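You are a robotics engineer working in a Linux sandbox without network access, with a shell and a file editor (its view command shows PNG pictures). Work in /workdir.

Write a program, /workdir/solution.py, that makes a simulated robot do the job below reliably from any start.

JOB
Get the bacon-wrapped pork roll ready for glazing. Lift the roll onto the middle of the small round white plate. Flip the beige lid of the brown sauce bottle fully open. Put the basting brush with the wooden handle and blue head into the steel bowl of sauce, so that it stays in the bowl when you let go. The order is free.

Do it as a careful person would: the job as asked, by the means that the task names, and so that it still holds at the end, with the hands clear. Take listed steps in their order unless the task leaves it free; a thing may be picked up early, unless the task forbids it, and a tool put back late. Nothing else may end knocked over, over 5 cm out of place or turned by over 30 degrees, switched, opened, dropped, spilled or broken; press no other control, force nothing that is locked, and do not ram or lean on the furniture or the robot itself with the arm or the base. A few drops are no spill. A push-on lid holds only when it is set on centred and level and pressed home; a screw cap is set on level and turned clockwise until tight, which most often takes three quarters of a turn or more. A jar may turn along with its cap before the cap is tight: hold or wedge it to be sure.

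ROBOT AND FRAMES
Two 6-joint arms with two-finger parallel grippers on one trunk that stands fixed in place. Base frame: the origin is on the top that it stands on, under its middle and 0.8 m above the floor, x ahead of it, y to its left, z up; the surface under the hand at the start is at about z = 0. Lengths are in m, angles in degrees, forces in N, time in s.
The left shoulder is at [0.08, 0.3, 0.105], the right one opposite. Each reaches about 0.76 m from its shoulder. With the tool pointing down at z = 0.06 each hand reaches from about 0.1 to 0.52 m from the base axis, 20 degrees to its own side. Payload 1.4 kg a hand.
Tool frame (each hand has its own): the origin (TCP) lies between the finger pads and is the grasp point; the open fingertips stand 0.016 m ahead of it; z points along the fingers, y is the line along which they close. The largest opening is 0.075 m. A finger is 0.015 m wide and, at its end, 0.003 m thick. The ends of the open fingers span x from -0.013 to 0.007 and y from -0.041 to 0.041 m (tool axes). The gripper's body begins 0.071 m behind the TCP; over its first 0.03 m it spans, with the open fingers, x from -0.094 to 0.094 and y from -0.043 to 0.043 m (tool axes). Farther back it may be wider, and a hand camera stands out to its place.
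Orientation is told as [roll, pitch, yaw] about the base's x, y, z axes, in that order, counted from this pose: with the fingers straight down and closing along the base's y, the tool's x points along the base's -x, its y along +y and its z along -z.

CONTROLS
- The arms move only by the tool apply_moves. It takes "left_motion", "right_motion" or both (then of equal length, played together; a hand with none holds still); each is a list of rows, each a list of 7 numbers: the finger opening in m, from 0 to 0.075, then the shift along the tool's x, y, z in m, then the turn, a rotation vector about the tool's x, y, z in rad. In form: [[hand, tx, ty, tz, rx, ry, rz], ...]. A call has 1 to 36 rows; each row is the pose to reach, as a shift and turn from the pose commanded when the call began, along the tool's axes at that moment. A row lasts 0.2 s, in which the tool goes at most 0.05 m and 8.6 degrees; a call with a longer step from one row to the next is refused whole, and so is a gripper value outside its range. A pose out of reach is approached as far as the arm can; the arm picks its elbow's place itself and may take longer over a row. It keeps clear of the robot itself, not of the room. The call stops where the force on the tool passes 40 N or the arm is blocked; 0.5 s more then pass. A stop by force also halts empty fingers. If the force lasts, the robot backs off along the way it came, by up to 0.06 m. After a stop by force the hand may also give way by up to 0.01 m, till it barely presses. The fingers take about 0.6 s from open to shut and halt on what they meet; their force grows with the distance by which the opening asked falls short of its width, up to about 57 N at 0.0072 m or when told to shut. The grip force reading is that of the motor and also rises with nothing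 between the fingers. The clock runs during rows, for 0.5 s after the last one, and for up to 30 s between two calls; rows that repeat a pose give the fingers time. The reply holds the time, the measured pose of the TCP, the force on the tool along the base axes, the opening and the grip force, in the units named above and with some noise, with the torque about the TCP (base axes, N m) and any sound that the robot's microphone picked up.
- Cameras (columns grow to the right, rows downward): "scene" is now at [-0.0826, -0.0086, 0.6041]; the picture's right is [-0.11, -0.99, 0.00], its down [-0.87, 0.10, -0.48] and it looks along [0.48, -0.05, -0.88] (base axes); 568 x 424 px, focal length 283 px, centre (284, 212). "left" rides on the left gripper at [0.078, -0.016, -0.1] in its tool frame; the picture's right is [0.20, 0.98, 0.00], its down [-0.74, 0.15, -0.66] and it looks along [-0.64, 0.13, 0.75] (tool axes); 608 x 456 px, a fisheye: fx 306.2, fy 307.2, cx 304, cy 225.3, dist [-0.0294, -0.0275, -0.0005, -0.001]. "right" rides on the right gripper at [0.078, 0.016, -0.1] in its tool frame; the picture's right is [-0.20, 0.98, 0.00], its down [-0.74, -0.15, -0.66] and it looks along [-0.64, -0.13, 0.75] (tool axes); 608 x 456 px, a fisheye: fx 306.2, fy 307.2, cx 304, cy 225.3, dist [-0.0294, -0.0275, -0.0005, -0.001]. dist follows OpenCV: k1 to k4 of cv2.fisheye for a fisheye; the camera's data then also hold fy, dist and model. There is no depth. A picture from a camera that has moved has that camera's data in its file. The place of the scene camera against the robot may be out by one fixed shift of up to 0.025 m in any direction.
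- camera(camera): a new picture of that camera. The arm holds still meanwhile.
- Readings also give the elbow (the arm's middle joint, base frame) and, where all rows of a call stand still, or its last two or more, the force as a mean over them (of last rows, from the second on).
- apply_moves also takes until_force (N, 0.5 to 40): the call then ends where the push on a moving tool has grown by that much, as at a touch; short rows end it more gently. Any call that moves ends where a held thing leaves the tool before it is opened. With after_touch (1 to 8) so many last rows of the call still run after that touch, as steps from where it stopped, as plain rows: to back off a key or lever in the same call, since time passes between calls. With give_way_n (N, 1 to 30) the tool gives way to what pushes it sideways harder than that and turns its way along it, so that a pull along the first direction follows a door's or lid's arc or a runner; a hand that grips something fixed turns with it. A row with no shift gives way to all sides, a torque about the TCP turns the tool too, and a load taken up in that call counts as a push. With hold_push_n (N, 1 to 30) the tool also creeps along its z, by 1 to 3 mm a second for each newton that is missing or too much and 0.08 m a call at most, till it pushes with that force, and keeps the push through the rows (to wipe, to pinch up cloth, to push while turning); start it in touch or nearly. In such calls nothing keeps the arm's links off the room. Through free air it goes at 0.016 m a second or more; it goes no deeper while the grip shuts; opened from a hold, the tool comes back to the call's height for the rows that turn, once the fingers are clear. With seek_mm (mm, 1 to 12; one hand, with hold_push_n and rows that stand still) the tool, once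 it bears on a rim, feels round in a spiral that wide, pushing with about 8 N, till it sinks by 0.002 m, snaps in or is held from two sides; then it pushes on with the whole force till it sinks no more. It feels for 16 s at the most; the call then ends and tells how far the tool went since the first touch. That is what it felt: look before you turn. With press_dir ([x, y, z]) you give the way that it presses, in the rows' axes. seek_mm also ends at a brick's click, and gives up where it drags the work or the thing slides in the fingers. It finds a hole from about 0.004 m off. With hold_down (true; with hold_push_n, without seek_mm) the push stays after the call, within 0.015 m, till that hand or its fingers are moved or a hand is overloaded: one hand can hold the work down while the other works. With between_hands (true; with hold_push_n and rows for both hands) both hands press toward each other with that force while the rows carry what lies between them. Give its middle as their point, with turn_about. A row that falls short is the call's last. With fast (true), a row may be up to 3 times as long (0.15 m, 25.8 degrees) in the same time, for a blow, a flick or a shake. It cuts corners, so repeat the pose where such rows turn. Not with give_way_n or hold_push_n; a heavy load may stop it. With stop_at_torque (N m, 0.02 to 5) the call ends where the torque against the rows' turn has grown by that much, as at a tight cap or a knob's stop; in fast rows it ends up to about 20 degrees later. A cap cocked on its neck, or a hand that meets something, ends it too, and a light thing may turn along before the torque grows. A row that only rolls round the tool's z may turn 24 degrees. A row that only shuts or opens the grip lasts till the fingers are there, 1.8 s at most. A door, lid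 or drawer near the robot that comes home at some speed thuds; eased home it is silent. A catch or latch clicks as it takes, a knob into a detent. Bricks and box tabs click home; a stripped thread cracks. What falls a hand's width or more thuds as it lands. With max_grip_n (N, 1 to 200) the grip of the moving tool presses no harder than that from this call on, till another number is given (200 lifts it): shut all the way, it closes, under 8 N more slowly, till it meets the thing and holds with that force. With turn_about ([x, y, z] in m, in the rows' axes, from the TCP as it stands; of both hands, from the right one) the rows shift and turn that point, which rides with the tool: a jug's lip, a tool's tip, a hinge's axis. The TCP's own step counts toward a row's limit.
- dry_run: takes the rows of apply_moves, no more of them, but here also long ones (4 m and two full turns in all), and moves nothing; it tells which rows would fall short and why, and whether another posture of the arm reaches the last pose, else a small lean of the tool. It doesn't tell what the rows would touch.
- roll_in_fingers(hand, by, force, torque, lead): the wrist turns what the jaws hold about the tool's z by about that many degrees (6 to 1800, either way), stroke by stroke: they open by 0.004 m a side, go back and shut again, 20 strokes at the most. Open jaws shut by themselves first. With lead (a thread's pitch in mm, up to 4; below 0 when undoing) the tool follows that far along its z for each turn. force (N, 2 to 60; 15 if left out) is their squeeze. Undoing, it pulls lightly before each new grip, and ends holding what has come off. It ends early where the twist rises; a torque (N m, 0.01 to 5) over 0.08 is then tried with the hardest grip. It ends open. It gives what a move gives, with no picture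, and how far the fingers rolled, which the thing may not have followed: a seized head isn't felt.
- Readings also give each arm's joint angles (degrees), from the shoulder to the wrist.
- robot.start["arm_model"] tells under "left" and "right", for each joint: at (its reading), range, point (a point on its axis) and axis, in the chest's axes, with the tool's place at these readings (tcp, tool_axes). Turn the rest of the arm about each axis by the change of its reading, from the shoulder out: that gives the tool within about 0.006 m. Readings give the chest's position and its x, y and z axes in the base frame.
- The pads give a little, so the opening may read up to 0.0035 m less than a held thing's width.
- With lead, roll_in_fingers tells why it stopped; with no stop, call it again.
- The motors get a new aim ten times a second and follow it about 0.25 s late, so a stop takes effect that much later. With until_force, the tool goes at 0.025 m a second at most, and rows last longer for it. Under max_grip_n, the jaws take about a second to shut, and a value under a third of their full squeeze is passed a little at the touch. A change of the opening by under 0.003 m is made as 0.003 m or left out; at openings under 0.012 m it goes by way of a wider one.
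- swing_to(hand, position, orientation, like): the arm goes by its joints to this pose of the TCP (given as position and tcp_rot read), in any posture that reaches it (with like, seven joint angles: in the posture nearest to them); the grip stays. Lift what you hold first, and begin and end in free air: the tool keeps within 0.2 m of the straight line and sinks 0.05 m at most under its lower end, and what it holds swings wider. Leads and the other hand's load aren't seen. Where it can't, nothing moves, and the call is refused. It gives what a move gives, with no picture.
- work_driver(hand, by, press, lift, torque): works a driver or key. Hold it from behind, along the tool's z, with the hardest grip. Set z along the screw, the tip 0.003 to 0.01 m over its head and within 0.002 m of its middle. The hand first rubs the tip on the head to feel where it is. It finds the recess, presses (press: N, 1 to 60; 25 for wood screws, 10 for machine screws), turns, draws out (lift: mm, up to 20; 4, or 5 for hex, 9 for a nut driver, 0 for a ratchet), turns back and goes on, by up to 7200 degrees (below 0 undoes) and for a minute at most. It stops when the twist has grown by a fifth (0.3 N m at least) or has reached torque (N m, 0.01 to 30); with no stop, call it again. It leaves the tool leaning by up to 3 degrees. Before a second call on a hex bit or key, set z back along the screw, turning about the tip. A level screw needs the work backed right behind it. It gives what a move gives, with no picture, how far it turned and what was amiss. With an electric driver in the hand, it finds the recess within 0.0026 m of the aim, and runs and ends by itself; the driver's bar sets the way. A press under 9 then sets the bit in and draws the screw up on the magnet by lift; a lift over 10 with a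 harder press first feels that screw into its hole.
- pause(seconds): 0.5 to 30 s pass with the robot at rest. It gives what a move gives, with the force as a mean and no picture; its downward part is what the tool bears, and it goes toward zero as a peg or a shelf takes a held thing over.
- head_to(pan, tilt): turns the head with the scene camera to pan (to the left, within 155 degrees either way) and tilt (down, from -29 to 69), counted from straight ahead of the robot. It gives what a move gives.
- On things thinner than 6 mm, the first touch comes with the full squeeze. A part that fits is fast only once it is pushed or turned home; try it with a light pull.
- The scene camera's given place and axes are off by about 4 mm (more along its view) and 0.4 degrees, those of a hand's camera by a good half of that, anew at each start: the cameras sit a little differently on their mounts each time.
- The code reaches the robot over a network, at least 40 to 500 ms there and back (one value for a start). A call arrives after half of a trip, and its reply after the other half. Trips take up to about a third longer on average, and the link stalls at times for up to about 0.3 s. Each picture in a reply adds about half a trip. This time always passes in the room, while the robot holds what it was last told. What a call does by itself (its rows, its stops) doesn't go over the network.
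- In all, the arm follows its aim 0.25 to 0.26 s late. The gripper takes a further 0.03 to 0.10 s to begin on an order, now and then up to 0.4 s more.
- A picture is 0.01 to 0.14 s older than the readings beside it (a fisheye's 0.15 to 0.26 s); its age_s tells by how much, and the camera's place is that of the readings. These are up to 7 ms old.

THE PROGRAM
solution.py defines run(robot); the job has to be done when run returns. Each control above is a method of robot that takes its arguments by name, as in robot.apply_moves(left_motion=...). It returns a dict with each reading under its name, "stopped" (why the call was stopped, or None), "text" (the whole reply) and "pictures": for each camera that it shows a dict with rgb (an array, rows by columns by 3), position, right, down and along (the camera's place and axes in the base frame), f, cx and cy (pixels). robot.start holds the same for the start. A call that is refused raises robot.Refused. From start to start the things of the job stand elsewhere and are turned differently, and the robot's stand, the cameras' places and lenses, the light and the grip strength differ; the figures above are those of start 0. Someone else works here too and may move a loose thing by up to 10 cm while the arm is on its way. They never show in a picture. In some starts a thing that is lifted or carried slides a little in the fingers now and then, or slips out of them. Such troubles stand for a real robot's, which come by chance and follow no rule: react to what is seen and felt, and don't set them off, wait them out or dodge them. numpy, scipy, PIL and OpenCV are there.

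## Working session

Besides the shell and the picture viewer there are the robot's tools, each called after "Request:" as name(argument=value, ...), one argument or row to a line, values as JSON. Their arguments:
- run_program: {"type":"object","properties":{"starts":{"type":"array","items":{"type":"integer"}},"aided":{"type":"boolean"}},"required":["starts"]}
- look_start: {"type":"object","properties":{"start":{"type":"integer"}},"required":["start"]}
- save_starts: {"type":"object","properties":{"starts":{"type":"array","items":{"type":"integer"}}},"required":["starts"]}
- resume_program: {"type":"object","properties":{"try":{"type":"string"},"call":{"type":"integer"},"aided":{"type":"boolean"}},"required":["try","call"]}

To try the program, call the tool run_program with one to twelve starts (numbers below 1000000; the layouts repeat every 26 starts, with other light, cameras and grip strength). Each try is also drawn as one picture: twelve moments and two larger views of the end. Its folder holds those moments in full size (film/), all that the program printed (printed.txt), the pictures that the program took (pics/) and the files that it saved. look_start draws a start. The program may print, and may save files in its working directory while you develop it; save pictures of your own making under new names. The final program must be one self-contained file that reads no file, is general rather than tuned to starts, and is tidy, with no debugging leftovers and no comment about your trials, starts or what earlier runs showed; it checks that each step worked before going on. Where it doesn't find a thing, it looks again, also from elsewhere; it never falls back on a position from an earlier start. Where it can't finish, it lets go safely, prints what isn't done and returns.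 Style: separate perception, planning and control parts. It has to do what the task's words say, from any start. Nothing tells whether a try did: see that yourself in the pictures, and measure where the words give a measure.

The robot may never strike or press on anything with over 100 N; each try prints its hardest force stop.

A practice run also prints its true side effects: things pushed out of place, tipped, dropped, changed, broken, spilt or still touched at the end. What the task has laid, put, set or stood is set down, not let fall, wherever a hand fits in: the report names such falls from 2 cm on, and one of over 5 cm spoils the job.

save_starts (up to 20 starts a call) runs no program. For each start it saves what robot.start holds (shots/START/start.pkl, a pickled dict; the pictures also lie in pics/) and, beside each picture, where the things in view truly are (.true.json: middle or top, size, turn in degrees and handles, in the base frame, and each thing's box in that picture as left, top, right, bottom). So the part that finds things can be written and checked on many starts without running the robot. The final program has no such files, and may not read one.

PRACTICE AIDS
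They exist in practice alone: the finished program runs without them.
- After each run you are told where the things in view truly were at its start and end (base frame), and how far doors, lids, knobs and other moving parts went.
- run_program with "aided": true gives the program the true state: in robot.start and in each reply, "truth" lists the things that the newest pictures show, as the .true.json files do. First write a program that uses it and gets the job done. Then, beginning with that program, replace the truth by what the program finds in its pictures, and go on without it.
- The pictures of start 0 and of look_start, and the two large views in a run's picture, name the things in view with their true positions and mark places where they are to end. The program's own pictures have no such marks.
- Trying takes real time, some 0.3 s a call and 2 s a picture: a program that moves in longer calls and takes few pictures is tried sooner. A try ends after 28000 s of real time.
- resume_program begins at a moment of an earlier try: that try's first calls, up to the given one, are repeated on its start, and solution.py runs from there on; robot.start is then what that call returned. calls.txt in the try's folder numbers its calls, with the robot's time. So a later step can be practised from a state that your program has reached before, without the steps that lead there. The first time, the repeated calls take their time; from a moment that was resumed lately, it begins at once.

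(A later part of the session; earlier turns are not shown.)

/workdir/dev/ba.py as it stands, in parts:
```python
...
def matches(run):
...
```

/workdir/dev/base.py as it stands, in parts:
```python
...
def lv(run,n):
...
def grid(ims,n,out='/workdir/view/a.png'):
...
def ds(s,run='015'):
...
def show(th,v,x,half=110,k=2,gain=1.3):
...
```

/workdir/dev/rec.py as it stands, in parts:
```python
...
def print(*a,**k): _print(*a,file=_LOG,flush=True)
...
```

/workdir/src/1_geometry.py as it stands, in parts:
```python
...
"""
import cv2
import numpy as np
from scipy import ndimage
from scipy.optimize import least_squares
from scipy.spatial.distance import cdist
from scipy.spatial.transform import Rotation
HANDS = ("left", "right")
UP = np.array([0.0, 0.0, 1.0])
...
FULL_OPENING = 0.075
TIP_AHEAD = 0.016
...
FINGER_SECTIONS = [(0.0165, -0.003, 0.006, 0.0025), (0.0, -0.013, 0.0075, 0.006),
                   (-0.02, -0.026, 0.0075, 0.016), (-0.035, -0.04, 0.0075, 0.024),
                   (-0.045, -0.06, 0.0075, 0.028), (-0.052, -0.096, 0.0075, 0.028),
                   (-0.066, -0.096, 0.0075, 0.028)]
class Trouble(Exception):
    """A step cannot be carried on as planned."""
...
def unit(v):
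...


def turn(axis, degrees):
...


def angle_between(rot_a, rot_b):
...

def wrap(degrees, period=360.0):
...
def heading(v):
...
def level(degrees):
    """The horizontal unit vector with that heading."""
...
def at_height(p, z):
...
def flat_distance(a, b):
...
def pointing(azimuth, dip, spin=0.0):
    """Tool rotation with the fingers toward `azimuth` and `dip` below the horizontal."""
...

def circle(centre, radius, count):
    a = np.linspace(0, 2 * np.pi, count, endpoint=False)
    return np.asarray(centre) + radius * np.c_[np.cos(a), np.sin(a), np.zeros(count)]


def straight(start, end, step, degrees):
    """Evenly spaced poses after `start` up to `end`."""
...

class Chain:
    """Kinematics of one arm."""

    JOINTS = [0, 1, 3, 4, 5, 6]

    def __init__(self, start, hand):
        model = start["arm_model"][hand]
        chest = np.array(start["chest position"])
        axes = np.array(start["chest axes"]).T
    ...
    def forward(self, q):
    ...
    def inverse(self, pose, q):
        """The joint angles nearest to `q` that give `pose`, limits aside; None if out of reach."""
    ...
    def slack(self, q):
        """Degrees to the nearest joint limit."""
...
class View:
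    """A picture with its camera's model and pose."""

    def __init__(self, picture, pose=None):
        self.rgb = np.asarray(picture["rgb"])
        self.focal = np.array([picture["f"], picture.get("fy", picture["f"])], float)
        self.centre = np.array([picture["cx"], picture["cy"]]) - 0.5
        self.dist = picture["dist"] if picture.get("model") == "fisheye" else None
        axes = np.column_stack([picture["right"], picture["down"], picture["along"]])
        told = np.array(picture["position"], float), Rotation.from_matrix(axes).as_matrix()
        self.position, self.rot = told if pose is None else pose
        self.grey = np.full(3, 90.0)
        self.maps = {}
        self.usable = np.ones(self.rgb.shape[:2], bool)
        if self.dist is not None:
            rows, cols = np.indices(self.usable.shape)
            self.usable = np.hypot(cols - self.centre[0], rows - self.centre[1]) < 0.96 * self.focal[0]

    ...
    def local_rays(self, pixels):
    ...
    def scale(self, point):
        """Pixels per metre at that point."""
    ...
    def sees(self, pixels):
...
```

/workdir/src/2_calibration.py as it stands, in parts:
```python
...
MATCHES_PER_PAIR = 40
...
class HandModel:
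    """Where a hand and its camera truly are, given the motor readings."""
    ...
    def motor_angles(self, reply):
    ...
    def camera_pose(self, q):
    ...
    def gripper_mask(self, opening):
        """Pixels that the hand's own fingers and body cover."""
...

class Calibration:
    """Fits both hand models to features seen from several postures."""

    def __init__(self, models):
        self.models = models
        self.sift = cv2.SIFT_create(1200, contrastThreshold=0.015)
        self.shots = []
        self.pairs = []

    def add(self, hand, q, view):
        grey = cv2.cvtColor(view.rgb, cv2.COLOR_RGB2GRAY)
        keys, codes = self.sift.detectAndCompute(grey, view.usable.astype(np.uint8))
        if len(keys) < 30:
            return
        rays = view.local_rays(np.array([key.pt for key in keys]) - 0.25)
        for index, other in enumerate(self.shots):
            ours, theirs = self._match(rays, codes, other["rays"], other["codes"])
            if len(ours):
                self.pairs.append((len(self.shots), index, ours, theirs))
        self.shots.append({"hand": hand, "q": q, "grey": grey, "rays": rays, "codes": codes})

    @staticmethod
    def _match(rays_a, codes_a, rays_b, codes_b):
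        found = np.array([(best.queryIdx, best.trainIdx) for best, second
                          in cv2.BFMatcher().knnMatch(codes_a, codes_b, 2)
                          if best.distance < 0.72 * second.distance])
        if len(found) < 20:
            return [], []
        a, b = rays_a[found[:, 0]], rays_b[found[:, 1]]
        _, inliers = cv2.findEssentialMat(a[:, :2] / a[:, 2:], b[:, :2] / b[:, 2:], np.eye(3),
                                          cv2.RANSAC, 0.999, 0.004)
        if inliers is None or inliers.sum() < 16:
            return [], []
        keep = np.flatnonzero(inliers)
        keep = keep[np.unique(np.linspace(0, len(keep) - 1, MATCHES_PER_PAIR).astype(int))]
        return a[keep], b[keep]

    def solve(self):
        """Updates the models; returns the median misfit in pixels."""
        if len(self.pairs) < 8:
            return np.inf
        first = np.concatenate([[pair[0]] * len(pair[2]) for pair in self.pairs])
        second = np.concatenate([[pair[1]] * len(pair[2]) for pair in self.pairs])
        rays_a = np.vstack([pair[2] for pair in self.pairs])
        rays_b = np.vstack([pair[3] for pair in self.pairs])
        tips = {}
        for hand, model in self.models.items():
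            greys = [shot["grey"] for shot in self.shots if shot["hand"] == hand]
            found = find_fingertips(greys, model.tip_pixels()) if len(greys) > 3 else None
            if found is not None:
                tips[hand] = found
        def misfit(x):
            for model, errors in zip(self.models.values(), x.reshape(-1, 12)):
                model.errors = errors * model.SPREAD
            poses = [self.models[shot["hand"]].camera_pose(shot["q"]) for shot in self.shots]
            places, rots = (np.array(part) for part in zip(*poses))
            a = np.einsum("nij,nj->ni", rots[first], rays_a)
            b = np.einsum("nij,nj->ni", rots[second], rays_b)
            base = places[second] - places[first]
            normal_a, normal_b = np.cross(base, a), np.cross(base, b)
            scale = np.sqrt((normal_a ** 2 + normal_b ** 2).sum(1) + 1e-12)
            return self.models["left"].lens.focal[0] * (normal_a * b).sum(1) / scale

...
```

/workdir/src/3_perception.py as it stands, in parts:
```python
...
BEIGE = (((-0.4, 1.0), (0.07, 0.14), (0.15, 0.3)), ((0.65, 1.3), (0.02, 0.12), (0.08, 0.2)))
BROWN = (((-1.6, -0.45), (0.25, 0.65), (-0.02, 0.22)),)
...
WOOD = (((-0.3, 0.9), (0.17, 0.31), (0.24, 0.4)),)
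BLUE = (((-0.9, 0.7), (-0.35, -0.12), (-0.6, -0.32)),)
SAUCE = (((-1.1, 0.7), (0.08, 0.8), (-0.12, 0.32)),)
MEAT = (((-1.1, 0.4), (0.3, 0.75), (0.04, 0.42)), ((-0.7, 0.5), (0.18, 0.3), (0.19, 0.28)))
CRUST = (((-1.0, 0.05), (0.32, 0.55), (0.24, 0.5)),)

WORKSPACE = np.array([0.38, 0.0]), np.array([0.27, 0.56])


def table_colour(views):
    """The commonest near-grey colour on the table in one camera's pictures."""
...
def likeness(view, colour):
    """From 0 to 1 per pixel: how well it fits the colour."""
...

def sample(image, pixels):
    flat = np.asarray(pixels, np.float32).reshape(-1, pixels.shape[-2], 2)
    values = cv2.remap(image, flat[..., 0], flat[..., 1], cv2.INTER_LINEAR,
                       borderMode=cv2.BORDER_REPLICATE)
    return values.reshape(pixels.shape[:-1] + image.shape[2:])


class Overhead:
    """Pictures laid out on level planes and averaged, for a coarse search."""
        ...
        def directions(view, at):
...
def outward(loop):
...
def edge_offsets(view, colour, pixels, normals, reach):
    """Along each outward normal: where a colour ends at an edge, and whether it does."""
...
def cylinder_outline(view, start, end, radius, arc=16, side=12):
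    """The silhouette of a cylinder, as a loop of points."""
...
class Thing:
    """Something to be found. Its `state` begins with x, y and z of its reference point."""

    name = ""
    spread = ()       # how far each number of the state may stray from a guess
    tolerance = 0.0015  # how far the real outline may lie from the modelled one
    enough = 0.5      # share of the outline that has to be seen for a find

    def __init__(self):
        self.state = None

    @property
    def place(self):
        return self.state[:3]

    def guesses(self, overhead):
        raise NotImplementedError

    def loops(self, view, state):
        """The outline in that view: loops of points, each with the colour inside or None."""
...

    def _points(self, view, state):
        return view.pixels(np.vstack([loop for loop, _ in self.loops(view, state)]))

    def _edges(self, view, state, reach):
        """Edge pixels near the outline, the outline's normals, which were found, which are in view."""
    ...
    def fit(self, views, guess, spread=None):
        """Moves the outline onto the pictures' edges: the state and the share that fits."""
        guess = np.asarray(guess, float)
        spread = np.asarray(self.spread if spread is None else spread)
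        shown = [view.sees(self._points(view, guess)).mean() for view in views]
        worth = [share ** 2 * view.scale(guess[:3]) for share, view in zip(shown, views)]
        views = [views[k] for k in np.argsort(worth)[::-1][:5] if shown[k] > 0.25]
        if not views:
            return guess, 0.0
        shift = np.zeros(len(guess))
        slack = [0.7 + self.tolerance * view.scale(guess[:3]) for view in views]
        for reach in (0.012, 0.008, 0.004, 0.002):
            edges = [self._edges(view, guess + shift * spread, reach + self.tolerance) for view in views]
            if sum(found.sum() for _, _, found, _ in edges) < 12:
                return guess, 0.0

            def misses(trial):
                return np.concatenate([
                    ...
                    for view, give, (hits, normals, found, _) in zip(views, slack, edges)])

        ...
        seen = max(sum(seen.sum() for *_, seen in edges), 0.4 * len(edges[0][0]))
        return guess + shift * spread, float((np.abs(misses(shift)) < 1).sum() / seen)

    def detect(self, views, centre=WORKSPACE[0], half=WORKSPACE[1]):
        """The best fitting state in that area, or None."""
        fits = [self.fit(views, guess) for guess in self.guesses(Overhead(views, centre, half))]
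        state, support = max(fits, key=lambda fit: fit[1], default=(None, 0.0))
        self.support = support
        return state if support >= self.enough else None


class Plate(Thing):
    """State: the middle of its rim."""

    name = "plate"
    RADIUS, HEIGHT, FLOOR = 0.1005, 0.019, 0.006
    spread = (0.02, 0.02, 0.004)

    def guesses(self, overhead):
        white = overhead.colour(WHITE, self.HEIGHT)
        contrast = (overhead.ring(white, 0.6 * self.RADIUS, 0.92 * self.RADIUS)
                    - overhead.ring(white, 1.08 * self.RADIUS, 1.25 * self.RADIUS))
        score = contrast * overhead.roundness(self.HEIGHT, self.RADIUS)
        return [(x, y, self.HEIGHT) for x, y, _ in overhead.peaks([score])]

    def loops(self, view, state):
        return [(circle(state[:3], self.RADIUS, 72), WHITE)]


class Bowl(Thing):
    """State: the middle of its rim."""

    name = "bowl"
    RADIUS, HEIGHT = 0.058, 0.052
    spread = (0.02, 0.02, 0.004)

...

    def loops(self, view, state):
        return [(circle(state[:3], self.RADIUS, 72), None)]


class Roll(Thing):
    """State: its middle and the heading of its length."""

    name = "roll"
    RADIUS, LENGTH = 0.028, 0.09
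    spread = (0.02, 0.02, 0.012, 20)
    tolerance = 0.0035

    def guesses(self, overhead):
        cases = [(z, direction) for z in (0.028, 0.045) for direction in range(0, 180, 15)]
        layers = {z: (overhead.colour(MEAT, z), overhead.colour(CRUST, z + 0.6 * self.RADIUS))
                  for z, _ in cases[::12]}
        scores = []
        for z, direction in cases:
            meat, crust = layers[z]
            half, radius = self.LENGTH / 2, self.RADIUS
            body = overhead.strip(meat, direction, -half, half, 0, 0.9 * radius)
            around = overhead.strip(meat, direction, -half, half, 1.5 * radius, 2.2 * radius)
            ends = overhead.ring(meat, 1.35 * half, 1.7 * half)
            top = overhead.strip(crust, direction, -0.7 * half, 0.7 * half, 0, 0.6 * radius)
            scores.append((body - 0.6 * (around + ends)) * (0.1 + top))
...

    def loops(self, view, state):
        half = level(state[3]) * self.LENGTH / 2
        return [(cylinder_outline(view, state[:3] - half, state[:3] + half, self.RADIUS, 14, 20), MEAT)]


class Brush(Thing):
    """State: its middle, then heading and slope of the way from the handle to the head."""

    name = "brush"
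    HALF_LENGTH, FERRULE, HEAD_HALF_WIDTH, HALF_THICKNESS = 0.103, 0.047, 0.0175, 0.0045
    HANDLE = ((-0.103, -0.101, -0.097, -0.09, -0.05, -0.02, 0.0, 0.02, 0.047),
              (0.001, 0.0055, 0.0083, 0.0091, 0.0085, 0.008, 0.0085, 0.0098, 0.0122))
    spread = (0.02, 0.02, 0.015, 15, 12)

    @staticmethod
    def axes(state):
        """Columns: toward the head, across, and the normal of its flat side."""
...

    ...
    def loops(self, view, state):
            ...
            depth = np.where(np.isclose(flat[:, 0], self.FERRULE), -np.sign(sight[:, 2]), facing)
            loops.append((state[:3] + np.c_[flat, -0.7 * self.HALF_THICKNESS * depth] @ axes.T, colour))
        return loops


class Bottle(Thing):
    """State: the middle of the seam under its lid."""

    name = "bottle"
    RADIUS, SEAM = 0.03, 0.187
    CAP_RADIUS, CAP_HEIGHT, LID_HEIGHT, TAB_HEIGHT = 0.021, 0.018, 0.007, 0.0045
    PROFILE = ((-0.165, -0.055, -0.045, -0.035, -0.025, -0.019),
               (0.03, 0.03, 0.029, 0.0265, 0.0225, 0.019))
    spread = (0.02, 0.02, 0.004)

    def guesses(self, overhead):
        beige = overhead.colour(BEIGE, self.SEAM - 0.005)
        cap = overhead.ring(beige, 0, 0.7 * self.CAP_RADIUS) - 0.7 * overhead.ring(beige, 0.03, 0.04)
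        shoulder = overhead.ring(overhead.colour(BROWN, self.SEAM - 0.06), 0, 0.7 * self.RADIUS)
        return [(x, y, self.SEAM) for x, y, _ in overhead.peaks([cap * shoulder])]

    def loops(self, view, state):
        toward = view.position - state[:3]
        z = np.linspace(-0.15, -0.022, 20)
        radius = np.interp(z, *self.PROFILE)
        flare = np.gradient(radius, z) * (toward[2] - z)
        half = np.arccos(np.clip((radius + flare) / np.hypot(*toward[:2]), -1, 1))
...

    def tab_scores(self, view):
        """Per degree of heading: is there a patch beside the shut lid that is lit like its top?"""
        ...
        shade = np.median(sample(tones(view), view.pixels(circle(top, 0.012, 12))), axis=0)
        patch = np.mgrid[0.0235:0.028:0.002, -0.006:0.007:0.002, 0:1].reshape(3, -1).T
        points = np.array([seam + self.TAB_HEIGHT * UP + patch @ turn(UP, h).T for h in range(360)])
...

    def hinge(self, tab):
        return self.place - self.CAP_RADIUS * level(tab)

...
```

View /workdir/view/a.png

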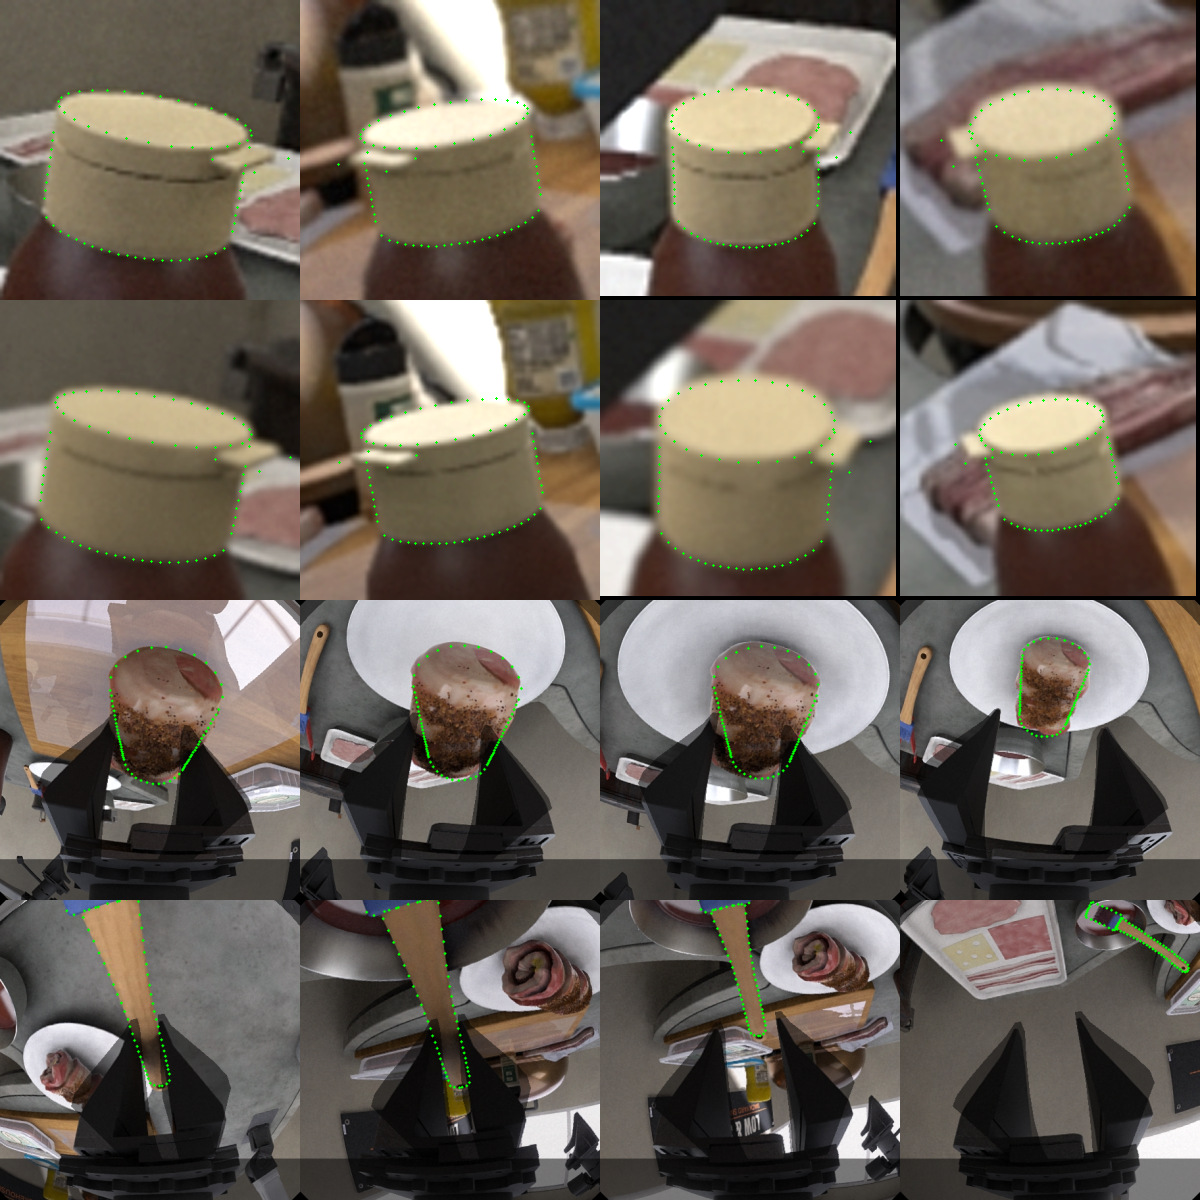

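```bash
cd /workdir && python3 - <<'E'
s=open('/workdir/src/3_perception.py').read()
s=s.replace("0.021, 0.018, 0.007, 0.0045","0.021, 0.018, 0.007, 0.0055").replace("np.mgrid[0.0235:0.028:0.002, -0.006:0.007:0.002, 0:1]","np.mgrid[0.0225:0.026:0.0015, -0.006:0.007:0.002, 0:1]").replace("RADIUS, LENGTH = 0.028, 0.09","RADIUS, LENGTH = 0.027, 0.092")
open('/workdir/src/3_perception.py','w').write(s)
E
cat > dev/t6.py <<'E'
exec(open('/workdir/dev/base.py').read())
D=[ds(s) for s in FULL]; b=Brush(); S0=Brush.HANDLE[0]
p=np.r_[Brush.HANDLE[1][1:],Brush.FERRULE,Brush.HEAD_HALF_WIDTH,Brush.HALF_THICKNESS]
def setp(p):
    Brush.HANDLE=(S0,np.r_[.001,p[:8]]); Brush.FERRULE,Brush.HEAD_HALF_WIDTH,Brush.HALF_THICKNESS=p[8:]
for it in range(2):
    X=[];E=[]
    for V,S,T in D:
        vs=V[21:24]; x,su=b.fit(vs,[*T['brush'],-92,11]); x[4]=11; X.append(x[:4]); E.append([(v,b._edges(v,x,.003)) for v in vs])
    def res(z):
        setp(z[:11]); o=[(z[:11]-p)*300]
        for x,es in zip(z[11:].reshape(-1,4),E):
            for v,(h,n,f,_) in es: o.append(((b._points(v,np.r_[x,11])-h)*n).sum(1)[f])
        return np.concatenate(o)
    z=np.r_[p,np.ravel(X)]; r=least_squares(res,z,loss='soft_l1',f_scale=.5,x_scale=np.r_[[.001]*11,[.001,.001,.001,1]*len(X)]); p=r.x[:11]; setp(p); print(p*1000,np.median(np.abs(r.fun)))
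for V,S,T in D:
    print([ ((x:=b.fit([v],[*T['brush'],-92,11])[0])-[*T['brush'],-92,11])*[1e3,1e3,1e3,1,1]//.1/10 for v in V[21:24]])
    b2=Bottle(); o=[]
    for v in [V[18],V[19],V[26],S,V[3],V[5],V[10]]:
        b2.state,su=b2.fit([v],[*T['cap'][:2],.187]); sc=ndimage.gaussian_filter1d(b2.tab_scores(v),4,mode='wrap'); h=sc.argmax()
        o.append('%3d %.2f/%.2f'%(h,sc.max(),sc[np.abs(wrap(np.arange(360)-h))>30].max()))
    print('  ',' | '.join(o))
E
python3 dev/t6.py
```

```text
[ 7.6278  9.1291  8.7882  7.953   8.034   8.5196  9.8043 12.7308 45.9906 18.609   2.7437] 0.42960525689466
[ 7.6275  9.078   8.681   8.0377  8.0901  8.5557  9.8954 12.6539 45.7457 18.6949  2.4593] 0.40497056356076944
[array([ 0.4,  2.9,  0.8,  0.3, -0.5]), array([ 1.9,  2.3, -0.8, -0.3,  0.6]), array([ 2.2,  3.1, -1.5,  0.9, -0.2])]
   177 0.57/0.01 | 177 0.62/0.03 | 186 0.28/0.13 | 176 0.24/0.02 | 176 0.64/0.11 | 180 0.65/0.00 | 177 0.41/0.02
[array([-0.3,  0.4, -1.4, -0.4,  0.3]), array([-0.9, -1.4, -1.1,  0. , -0.6]), array([-0.5, -2.5, -0.5,  0.1,  1.7])]
   178 0.59/0.00 | 175 0.61/0.05 | 181 0.24/0.06 | 176 0.27/0.05 | 177 0.59/0.05 | 184 0.49/0.00 | 174 0.45/0.06
[array([ 0.1,  2.3,  2.6, -0.2, -0.3]), array([ 0.9,  2.2,  1.3, -0.1,  0. ]), array([1.6, 3. , 0.2, 0.6, 0.3])]
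   181 0.41/0.01 | 179 0.57/0.04 | 185 0.27/0.00 | 179 0.50/0.10 | 177 0.58/0.07 | 184 0.54/0.11 | 176 0.41/0.02
[array([-9.9,  2. , -1.3, -0.9,  0.9]), array([-9. ,  2.2, -1.8, -0.8,  1. ]), array([-10.4,   1.4,  -1.7,   0.5,   1.6])]
   177 0.44/0.01 | 178 0.50/0.06 | 186 0.29/0.22 | 180 0.37/0.03 | 179 0.59/0.05 | 187 0.53/0.01 | 175 0.55/0.06
[array([ 0.4,  2.3, -0.1, -0.6, -0.6]), array([ 2. ,  1. , -1.9, -1.5,  0.6]), array([ 1.7,  1.7, -1.8, -0.6,  1. ])]
   178 0.54/0.01 | 176 0.53/0.03 | 185 0.28/0.10 | 181 0.27/0.11 | 174 0.55/0.06 | 180 0.55/0.00 | 174 0.40/0.04
[array([-4.6, -2.5,  1.2, -1.7, -0.1]), array([-2.2, -3.2,  0.1, -1.9,  0.7]), array([-1.9, -1.7, -1.1, -0.9,  0.5])]
   175 0.56/0.01 | 176 0.57/0.04 | 185 0.27/0.22 | 176 0.38/0.14 |   0 0.00/0.00 | 175 0.59/0.03 | 177 0.39/0.00
```

```bash
cd /workdir && python3 - <<'E'
s=open('/workdir/src/3_perception.py').read()
s=s.replace("0.103, 0.047, 0.0175, 0.0045","0.103, 0.046, 0.0185, 0.0045").replace("-0.02, 0.0, 0.02, 0.047)","-0.02, 0.0, 0.02, 0.046)").replace("(0.001, 0.0055, 0.0083, 0.0091, 0.0085, 0.008, 0.0085, 0.0098, 0.0122)","(0.001, 0.0076, 0.009, 0.0087, 0.008, 0.0081, 0.0086, 0.0099, 0.0127)").replace("-0.7 * self.HALF_THICKNESS","-0.4 * self.HALF_THICKNESS")
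open('/workdir/src/3_perception.py','w').write(s)
E
cat > dev/t7.py <<'E'
exec(open('/workdir/dev/base.py').read())
from scipy.spatial import cKDTree
ims=[]
for s in (3,4,5):
    V,S,T=ds(s); sift=cv2.SIFT_create(1200, contrastThreshold=0.015); F=[]; t=time.time()
    for v in V[:14]:
        k,c=sift.detectAndCompute(cv2.cvtColor(v.rgb,cv2.COLOR_RGB2GRAY),v.usable.astype(np.uint8)); F.append((v.local_rays(np.array([x.pt for x in k])-.25)@v.rot.T,c))
    P=[]
    for i in range(14):
        for j in range(i):
            m=np.array([(a.queryIdx,a.trainIdx) for a,b in cv2.BFMatcher().knnMatch(F[i][1],F[j][1],2) if a.distance<.8*b.distance])
            a,b=F[i][0][m[:,0]],F[j][0][m[:,1]]; d=V[j].position-V[i].position; n=np.cross(a,b); nn=(n*n).sum(1)+1e-12
            ta=(np.cross(d,b)*n).sum(1)/nn; tb=(np.cross(d,a)*n).sum(1)/nn
            pa=V[i].position+a*ta[:,None]; pb=V[j].position+b*tb[:,None]
            ok=(np.linalg.norm(pa-pb,axis=1)<.003)&(nn>np.sin(np.radians(7))**2)&(ta>.08)&(tb>.08)
            P.append(np.c_[((pa+pb)/2)[ok],np.full(ok.sum(),i*14+j)])
    P=np.vstack(P); tr=cKDTree(P[:,:3]); cnt=np.array([len(set(P[x,3])) for x in tr.query_ball_point(P[:,:3],.008)]); print(len(P),(cnt>=3).sum(),time.time()-t)
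    im=np.zeros((700,400,3),np.uint8)
    for p in sorted(P[cnt>=2],key=lambda p:p[2]):
        col=(90,90,90) if p[2]<.015 else (0,0,255) if p[2]<.035 else (0,255,0) if p[2]<.07 else (255,255,0) if p[2]<.12 else (255,0,0)
        cv2.circle(im,(int(p[0]*500),int(350-p[1]*500)),2,col,-1)
    for k,p in T.items(): cv2.putText(im,k,(int(p[0]*500),int(350-p[1]*500)),0,.4,(255,255,255))
    ims.append(im)
grid(ims,3)
E
python3 dev/t7.py
```

```text
1668 539 1.2093844413757324
1915 663 1.312018871307373
1723 638 1.2453069686889648
```

View /workdir/view/a.png

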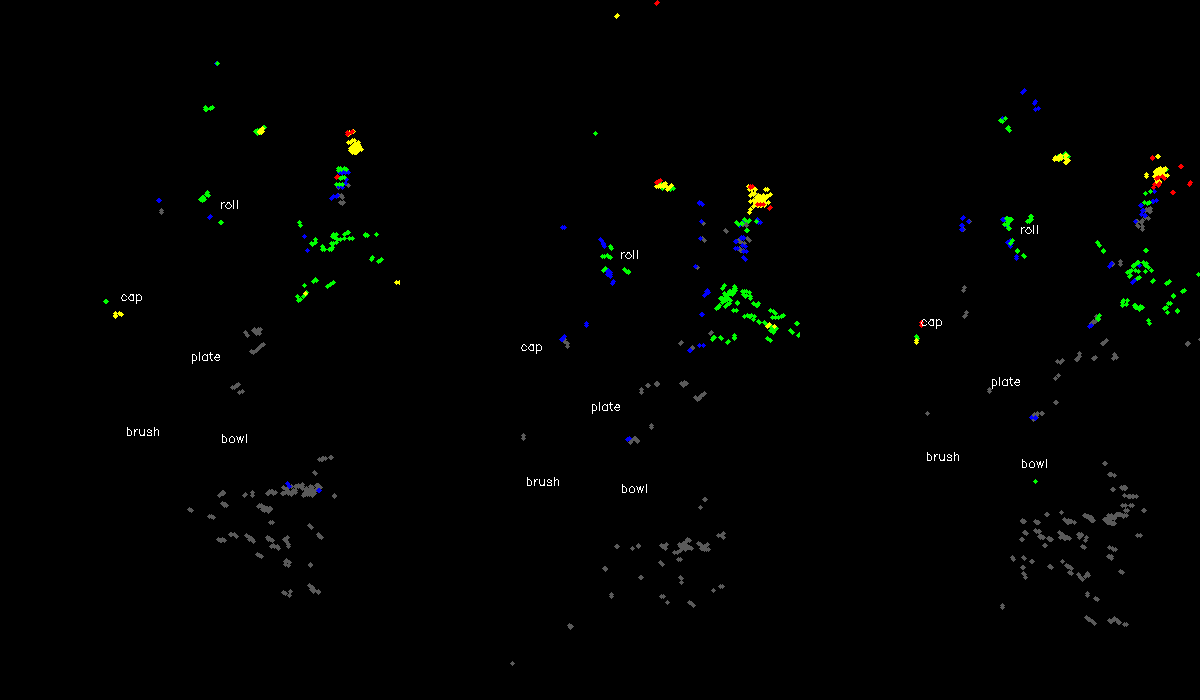

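```bash
cd /workdir && cat > dev/t8.py <<'E'
exec(open('/workdir/dev/base.py').read())
rng=np.random.default_rng(0)
TH=dict(roll=(Roll(),[100],0),plate=(Plate(),[],.013),cap=(Bottle(),[],-.007),brush=(Brush(),[-92,11],0),bowl=(Bowl(),[],0))
CL=dict(roll=[14,15,16],plate=[17,24],cap=[18,19,20,26],brush=[21,22,23],bowl=[24,25])
D=[ds(s) for s in FULL]
for k,(th,ex,dz) in TH.items():
    for n in CL[k]+['S']:
        good=[];bad=[]
        for V,S,T in D:
            v=S if n=='S' else V[n]; x=np.r_[T[k]+[0,0,dz],ex]
            x=th.detect([v],x[:2],(.1,.1)) if n=='S' else x
            x,su=th.fit([v],x); good.append(su)
            for i in range(25):
                g=x.copy(); g[:3]+=level(rng.uniform(0,360))*rng.uniform(.04,.12)
                y,su=th.fit([v],g)
                if flat_distance(y,x)>.025: bad.append(su)
        print(k,n,'good',np.round(np.sort(good)[[0,3]],2),'bad',np.round(np.percentile(bad,[50,90,98,100]),2))
W=[lv('012_start0',n) for n in range(1,29)]
for h in HANDS:
    g=table_colour([v for v in W if v.d['hand']==h])
    for v in W:
        if v.d['hand']==h: v.grey=g
for n in (6,7,13): print(n,Plate().fit([W[n-1]],[.37,-.02,.019]))
for n in (18,22,27,28): print(n,Bowl().fit([W[n-1]],[.43,-.19,.05]))
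E
python3 dev/t8.py
```

```text
roll 14 good [0.75 0.9 ] bad [0.28 0.43 0.52 0.68]
roll 15 good [0.84 0.87] bad [0.22 0.4  0.49 0.59]
roll 16 good [0.74 0.87] bad [0.34 0.57 0.64 0.69]
roll S good [0.88 0.97] bad [0.   0.39 0.5  0.57]
plate 17 good [0.75 1.  ] bad [0.   0.11 0.19 0.39]
plate 24 good [0.98 1.  ] bad [0. 0. 0. 0.]
plate S good [1. 1.] bad [0.   0.   0.   0.14]
cap 18 good [0.81 0.84] bad [0.   0.27 0.4  0.4 ]
cap 19 good [0.91 0.94] bad [0.   0.02 0.3  0.32]
cap 20 good [0.43 0.54] bad [0.   0.2  0.24 0.31]
cap 26 good [0.76 0.8 ] bad [0.   0.28 0.43 0.57]
cap S good [0.76 0.82] bad [0.   0.23 0.5  0.55]
brush 21 good [0.89 0.98] bad [0.   0.33 0.53 0.63]
brush 22 good [0.96 0.98] bad [0.   0.24 0.45 0.55]
brush 23 good [0.97 0.97] bad [0.   0.   0.22 0.83]
brush S good [0.92 0.98] bad [0.   0.   0.37 0.57]
bowl 24 good [0.85 0.88] bad [0.33 0.54 0.64 0.71]
bowl 25 good [0.92 0.94] bad [0.34 0.47 0.54 0.57]
bowl S good [0.88 0.93] bad [0.38 0.57 0.65 0.72]
6 (array([ 0.3646, -0.0246,  0.0148]), 0.7307692307692307)
7 (array([ 0.3654, -0.025 ,  0.0151]), 0.82)
13 (array([ 0.3665, -0.0242,  0.015 ]), 0.8833333333333333)
18 (array([ 0.43, -0.19,  0.05]), 0.0)
22 (array([ 0.4253, -0.1886,  0.0453]), 0.8387096774193549)
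27 (array([ 0.425 , -0.1903,  0.0469]), 0.6666666666666666)
28 (array([ 0.4246, -0.1938,  0.0462]), 0.9180327868852459)
```

```bash
cd /workdir && python3 - <<'E'
s=open('/workdir/src/3_perception.py').read()
s=s.replace('''    def _points(self, view, state):''','''    def marks(self, view, state):
        """Groups of points inside the outline, each with the colour that it has to show."""
        return []

    def _coloured(self, view, state):
        shares = [1.0]
        for points, colour in self.marks(view, state):
            pixels = view.pixels(points)
            seen = view.sees(pixels)
            if seen.sum() > 2:
                shares.append(sample(likeness(view, colour), pixels)[seen].mean() / MARK_SHARE)
        self.dbg = shares
        return min(shares)

    def _points(self, view, state):''')
s=s.replace('''        return guess + shift * spread, float((np.abs(misses(shift)) < 1).sum() / seen)''','''        state = guess + shift * spread
        coloured = np.mean([self._coloured(view, state) for view in views])
        return state, float(coloured * (np.abs(misses(shift)) < 1).sum() / seen)''')
s=s.replace('''WORKSPACE = np''','''MARK_SHARE = 0.5
WORKSPACE = np''')
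s=s.replace('''        return [(circle(state[:3], self.RADIUS, 72), None)]
''','''        return [(circle(state[:3], self.RADIUS, 72), None)]

    def marks(self, view, state):
        surface = state[:3] - self.SAUCE_DEPTH * UP
        points = np.vstack([circle(surface, radius, 16) for radius in (0.012, 0.024, 0.036)])
        sight = view.position - points
        crossing = points + sight * self.SAUCE_DEPTH / np.maximum(sight[:, 2:], 1e-3)
        return [(points[np.linalg.norm(crossing - state[:3], axis=1) < 0.9 * self.RADIUS], SAUCE)]
''').replace("RADIUS, HEIGHT = 0.058, 0.052","RADIUS, HEIGHT, SAUCE_DEPTH = 0.058, 0.052, 0.028")
s=s.replace('''self.RADIUS, 14, 20), MEAT)]
''','''self.RADIUS, 14, 20), MEAT)]

    def marks(self, view, state):
        along, across = level(state[3]), level(state[3] + 90)
        return [(np.array([state[:3] + s * along + w * across + 0.02 * UP
                           for s in np.linspace(-0.03, 0.03, 9) for w in (-0.01, 0, 0.01)]), CRUST + MEAT[:1])]
''')
s=s.replace('''        return loops


class Bottle''','''        return loops

    def marks(self, view, state):
        def line(start, end):
            return state[:3] + np.linspace(start, end, 10)[:, None] * self.axes(state)[:, 0]

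        return [(line(-0.08, 0.035), WOOD), (line(self.FERRULE + 0.003, self.FERRULE + 0.014), BLUE)]


class Bottle''')
s=s.replace('''    def tab_scores(''','''    def marks(self, view, state):
        facing = heading(view.position - state[:3])
        arc = np.array([level(facing + off) for off in range(-40, 41, 10)])
        return [(state[:3] + self.CAP_RADIUS * arc - 0.009 * UP, BEIGE),
                (state[:3] + 0.027 * arc - 0.038 * UP, BROWN)]

    def tab_scores(''')
s=s.replace('''def sample(image, pixels):
''','''def sample(image, pixels):
''')
s=s.replace("            if seen.sum() > 2:","            if np.sum(seen) > 2:")
open('/workdir/src/3_perception.py','w').write(s)
s=open('/workdir/dev/t8.py').read()
s=s.replace("good.append(su)","good.append(su); dbg=th.dbg if su<min(good[:-1]+[9]) else dbg").replace("[50,90,98,100]),2))","[50,90,98,100]),2),np.round(dbg[1:],2))")
open('/workdir/dev/t8.py','w').write(s)
E
python3 dev/t8.py
```

```text
roll 14 good [0.75 0.9 ] bad [0.13 0.4  0.52 0.68] [1.76]
roll 15 good [0.84 0.87] bad [0.08 0.31 0.49 0.59] [1.85]
roll 16 good [0.74 0.87] bad [0.06 0.52 0.6  0.66] [1.75]
roll S good [0.88 0.97] bad [0.   0.24 0.5  0.57] [1.87]
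plate 17 good [0.75 1.  ] bad [0.   0.11 0.19 0.39] []
plate 24 good [0.98 1.  ] bad [0. 0. 0. 0.] []
plate S good [1. 1.] bad [0.   0.   0.   0.14] []
cap 18 good [0.81 0.84] bad [0.   0.   0.28 0.37] [2. 2.]
cap 19 good [0.91 0.94] bad [0.   0.   0.05 0.3 ] [2. 2.]
cap 20 good [0. 0.] bad [0.   0.   0.   0.01] [1.15 0.  ]
cap 26 good [0.76 0.8 ] bad [0.   0.02 0.06 0.1 ] [2. 2.]
cap S good [0.76 0.82] bad [0. 0. 0. 0.] [1.99 1.91]
brush 21 good [0.89 0.98] bad [0.   0.   0.47 0.51] [2.   1.99]
brush 22 good [0.96 0.98] bad [0.   0.   0.23 0.43] [2. 2.]
brush 23 good [0.97 0.97] bad [0.   0.   0.   0.83] [2. 2.]
brush S good [0.92 0.98] bad [0.   0.   0.   0.37] [2.   1.88]
bowl 24 good [0.85 0.88] bad [0.25 0.48 0.59 0.71] [1.93]
bowl 25 good [0.92 0.94] bad [0.23 0.44 0.52 0.56] [1.87]
bowl S good [0.88 0.93] bad [0.22 0.5  0.6  0.68] [2.]
6 (array([ 0.3646, -0.0246,  0.0148]), 0.7307692307692307)
7 (array([ 0.3654, -0.025 ,  0.0151]), 0.82)
13 (array([ 0.3665, -0.0242,  0.015 ]), 0.8833333333333333)
18 (array([ 0.43, -0.19,  0.05]), 0.0)
22 (array([ 0.4253, -0.1886,  0.0453]), 0.8387096774193549)
27 (array([ 0.425 , -0.1903,  0.0469]), 0.6666666666666666)
28 (array([ 0.4246, -0.1938,  0.0462]), 0.9180327868852459)
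```

```bash
cd /workdir && python3 - <<'E'
import re
# ---------------- geometry
s=open('src/1_geometry.py').read()
s=s.replace('''import cv2
import numpy as np
from scipy import ndimage
from scipy.optimize import least_squares
''','''from collections import namedtuple
from itertools import permutations, product

import cv2
import numpy as np
from scipy import ndimage
from scipy.optimize import least_squares
from scipy.spatial import cKDTree
''')
s=s.replace('''def circle(centre''','''def compose(outer, inner):
    return outer[0] + outer[1] @ inner[0], outer[1] @ inner[1]


def invert(pose):
    return -pose[1].T @ pose[0], pose[1].T


def moved(pose, by):
    return pose[0] + by, pose[1]


def backed(pose, distance):
    """The tool pose drawn back along its fingers."""
    return moved(pose, -distance * pose[1][:, 2])


def circle(centre''')
s=s.replace('''class Chain:''','''def beads(start, end, radius, count):
    """Spheres along a line, as rows of x, y, z, radius."""
    return np.c_[np.linspace(start, end, count), np.full(count, radius)]


def placed(spheres, pose):
    return np.c_[pose[0] + spheres[:, :3] @ pose[1].T, spheres[:, 3]]


def sphere_gap(a, b):
    return float((cdist(a[:, :3], b[:, :3]) - a[:, 3:] - b[:, 3]).min())


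def column_gap(spheres, tops, radius):
    """Distance from spheres to upright cylinders, given by the middles of their tops."""
    tops = np.atleast_2d(tops)
    out = cdist(spheres[:, :2], tops[:, :2]) - radius
    above = spheres[:, 2:3] - tops[:, 2]
    distance = np.hypot(np.maximum(out, 0), np.maximum(above, 0)) + np.minimum(np.maximum(out, above), 0)
    return float((distance - spheres[:, 3:]).min(initial=1.0))


class Chain:''')
s=s.replace('''    def __init__(self, picture, pose=None):
        self.rgb''','''    def __init__(self, picture, camera="scene", pose=None):
        self.camera = camera
        self.rgb''')
open('src/1_geometry.py','w').write(s)

# ---------------- calibration
s=open('src/2_calibration.py').read()
a=s.index('class Calibration:'); b=s.index('    def solve(self):')
s=s[:a]+'''class Calibration:
    """Fits both hand models to features seen from several postures."""

    def __init__(self, models):
        self.models = models
        self.sift = cv2.SIFT_create(1200, contrastThreshold=0.015)
        self.shots = []
        self.matches = []
        self.pairs = []

    def add(self, q, view):
        grey = cv2.cvtColor(view.rgb, cv2.COLOR_RGB2GRAY)
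        keys, codes = self.sift.detectAndCompute(grey, view.usable.astype(np.uint8))
        if len(keys) < 30:
            return
        rays = view.local_rays(np.array([key.pt for key in keys]) - 0.25)
        for index, other in enumerate(self.shots):
            ours, theirs, ratio = np.array([(best.queryIdx, best.trainIdx, best.distance / (second.distance + 1))
                                            for best, second in cv2.BFMatcher().knnMatch(codes, other["codes"], 2)]).T
            a, b = rays[ours.astype(int)], other["rays"][theirs.astype(int)]
            self.matches.append((len(self.shots), index, a[ratio < 0.8], b[ratio < 0.8]))
            a, b = self._consistent(a[ratio < 0.72], b[ratio < 0.72])
            if len(a):
                self.pairs.append((len(self.shots), index, a, b))
        self.shots.append({"hand": view.camera, "q": q, "grey": grey, "rays": rays, "codes": codes})

    @staticmethod
    def _consistent(a, b):
        """Some of the matched rays that agree on one motion of the camera."""
        if len(a) < 20:
            return [], []
        _, inliers = cv2.findEssentialMat(a[:, :2] / a[:, 2:], b[:, :2] / b[:, 2:], np.eye(3),
                                          cv2.RANSAC, 0.999, 0.004)
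        if inliers is None or inliers.sum() < 16:
            return [], []
        keep = np.flatnonzero(inliers)
        keep = keep[np.unique(np.linspace(0, len(keep) - 1, MATCHES_PER_PAIR).astype(int))]
        return a[keep], b[keep]

    def _camera_poses(self):
        return [self.models[shot["hand"]].camera_pose(shot["q"]) for shot in self.shots]

'''+s[b:]
s=s.replace('''            poses = [self.models[shot["hand"]].camera_pose(shot["q"]) for shot in self.shots]
            places, rots = (np.array(part) for part in zip(*poses))''','''            places, rots = (np.array(part) for part in zip(*self._camera_poses()))''')
s=s.rstrip()+'''

    def landmarks(self):
        """Points in the room on which at least three pairs of pictures agree."""
        poses = self._camera_poses()
        found = [np.zeros((0, 4))]
        for number, (first, second, rays_a, rays_b) in enumerate(self.matches):
            (from_a, rot_a), (from_b, rot_b) = poses[first], poses[second]
            a, b = rays_a @ rot_a.T, rays_b @ rot_b.T
            normal = np.cross(a, b)
            parallax = (normal ** 2).sum(1) + 1e-12
            range_a = (np.cross(from_b - from_a, b) * normal).sum(1) / parallax
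            range_b = (np.cross(from_b - from_a, a) * normal).sum(1) / parallax
            on_a, on_b = from_a + a * range_a[:, None], from_b + b * range_b[:, None]
            good = ((np.linalg.norm(on_a - on_b, axis=1) < 0.003) & (parallax > 0.015)
                    & (np.minimum(range_a, range_b) > 0.08))
            found.append(np.c_[on_a[good], np.full(good.sum(), number)])
        found = np.vstack(found)
        groups = cKDTree(found[:, :3]).query_ball_point(found[:, :3], 0.008)
        return found[np.array([len(set(found[group, 3])) >= 3 for group in groups], bool), :3]

'''
open('src/2_calibration.py','w').write(s)

# ---------------- perception
s=open('src/3_perception.py').read()
s=s.replace("        self.dbg = shares\n","")
a=s.index('    def detect(self, views'); b=s.index('class Plate(Thing)')
s=s[:a]+'''    def detect(self, views, centre=WORKSPACE[0], half=WORKSPACE[1]):
        """The best fitting state in that area and its support."""
        guesses = self.guesses(Overhead(views, centre, half))
        if self.state is not None:
            guesses.insert(0, self.state)
        return max((self.fit(views, guess) for guess in guesses), key=lambda fit: fit[1], default=(None, 0.0))

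    def adopt(self, state, views=()):
        self.state = np.array(state, float)
        self.views = list(views)

    def observe(self, view):
        """Follows the thing in a new picture; False where that does not show it."""
        state, support = self.detect([view], self.place[:2], NEARBY)
        if support < self.enough:
            return False
        views = [other for other in self.views if other.camera == view.camera][-1:] + [view]
        if len(views) > 1:
            joint, _ = self.fit(views, state)
            if min(self.fit([each], joint, 1e-4)[1] for each in views) > 0.75 * support:
                state = joint
        self.adopt(state, [view])
        return True

    def pose(self):
        return self.place, np.eye(3)

    def gap(self, spheres):
        return sphere_gap(spheres, placed(self.SHAPE, self.pose()))


'''+s[b:]
s=s.replace('''    enough = 0.5      # share of the outline that has to be seen for a find

    def __init__(self):
        self.state = None
''','''    enough = 0.55     # share of the outline that has to be seen for a find
    SHAPE = None      # spheres in its own frame, for keeping clear of it

    def __init__(self):
        self.state = None
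        self.views = []
''')
s=s.replace("WORKSPACE = np.array([0.38, 0.0]), np.array([0.27, 0.56])","WORKSPACE = np.array([0.38, 0.0]), np.array([0.27, 0.56])\nNEARBY = np.array([0.17, 0.17])")
s=s.replace('''0.1005, 0.019, 0.006
''','''0.1005, 0.019, 0.006
    SHAPE = np.c_[circle([0, 0, -0.009], 0.092, 40), np.full(40, 0.01)]
''')
s=s.replace('''    def marks(self, view, state):
        surface =''','''    def gap(self, spheres):
        return column_gap(spheres, self.place, self.RADIUS + 0.002)

    def marks(self, view, state):
        surface =''')
s=s.replace('''    RADIUS, LENGTH = 0.027, 0.092
''','''    RADIUS, LENGTH, RESTING_HEIGHT = 0.027, 0.092, 0.024
    SHAPE = beads([-0.03, 0, 0], [0.03, 0, 0], 0.027, 5)
''')
s=s.replace('''    tolerance = 0.0035

''','''    tolerance = 0.0035

    def pose(self):
        return self.place, turn(UP, self.state[3])

    def adopt(self, state, views=()):
        """Its two ends look alike, so the heading is kept near the earlier one."""
        earlier = state[3] if self.state is None else self.state[3]
        super().adopt([*state[:3], earlier + wrap(state[3] - earlier, 180)], views)

    def state_at(self, pose):
        return np.r_[pose[0], heading(pose[1][:, 0])]

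''')
s=s.replace('''    spread = (0.02, 0.02, 0.015, 15, 12)

''','''    SHAPE = np.vstack([beads([-0.097, 0, 0], [0.04, 0, 0], 0.008, 10)]
                      + [beads([0.052, y, 0], [0.098, y, 0], 0.007, 4) for y in (-0.012, 0.012)])
    spread = (0.02, 0.02, 0.015, 15, 12)

    def pose(self):
        return self.place, self.axes(self.state)

    def state_at(self, pose):
        along = pose[1][:, 0]
        return np.r_[pose[0], heading(along), np.degrees(np.arcsin(along[2]))]

    @property
    def tip(self):
        return self.place + self.HALF_LENGTH * self.axes(self.state)[:, 0]

''')
s=s.replace('''0.0225, 0.019))
    spread = (0.02, 0.02, 0.004)

''','''0.0225, 0.019))
    spread = (0.02, 0.02, 0.004)

    def __init__(self):
        super().__init__()
        self.tab = 0.0    # heading from the cap's middle to the lid's tab
        self.angle = 0.0  # how far the lid is open

    def gap(self, spheres):
        return min(column_gap(spheres, self.place - 0.02 * UP, self.RADIUS),
                   column_gap(spheres, self.place, self.CAP_RADIUS),
                   sphere_gap(spheres, self.lid_spheres(self.angle)))

''')
a=s.index('    def hinge(self, tab):')
s=s[:a]+'''    def find_tab(self, views):
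        """Sets the heading of the shut lid's tab; False where the pictures leave it in doubt."""
        scores = ndimage.gaussian_filter1d(sum(self.tab_scores(view) for view in views), 4, mode="wrap")
        best = scores.argmax()
        rival = scores[np.abs(wrap(np.arange(360) - best)) > 35].max()
        if scores[best] < max(0.25, 2 * rival):
            return False
        self.tab = float(best)
        return True

    def lid_pose(self, angle):
        """At the hinge. Columns: toward the tab, along the hinge, out of the lid's top."""
        return self.place - self.CAP_RADIUS * level(self.tab), turn(UP, self.tab) @ turn([0, 1, 0], -angle)

    def lid_spheres(self, angle):
        disc = np.vstack([circle([self.CAP_RADIUS, 0, 0.003], 0.015, 8), [0.043, 0, 0.003]])
        return placed(np.c_[disc, np.full(9, 0.007)], self.lid_pose(angle))

    def _lid_support(self, view, angle):
        hinge, axes = self.lid_pose(angle)
        middle = hinge + self.CAP_RADIUS * axes[:, 0]
        outline = cylinder_outline(view, middle, middle + self.LID_HEIGHT * axes[:, 2], self.CAP_RADIUS, 24, 2)
        pixels = view.pixels(outline)
        reach = max(2.5, 0.003 * view.scale(middle))
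        offsets, found = edge_offsets(view, BEIGE, pixels, outward(pixels), reach)
        seen = view.sees(pixels)
        return (found * seen * np.exp(-(2 * offsets / reach) ** 2)).sum() / max(seen.sum(), 25)

    def find_lid(self, view):
        """Sets how far the lid is open; False where the picture does not show the lid."""
        angles = np.arange(0, 171, 2)
        scores = [self._lid_support(view, angle) for angle in angles]
        if max(scores) < 0.35:
            return False
        self.angle = float(angles[np.argmax(scores)])
        return True


class World:
    """What is known of the table: the five things, and points on whatever else stands there."""

    def __init__(self):
        self.things = Plate(), Bowl(), Roll(), Brush(), Bottle()
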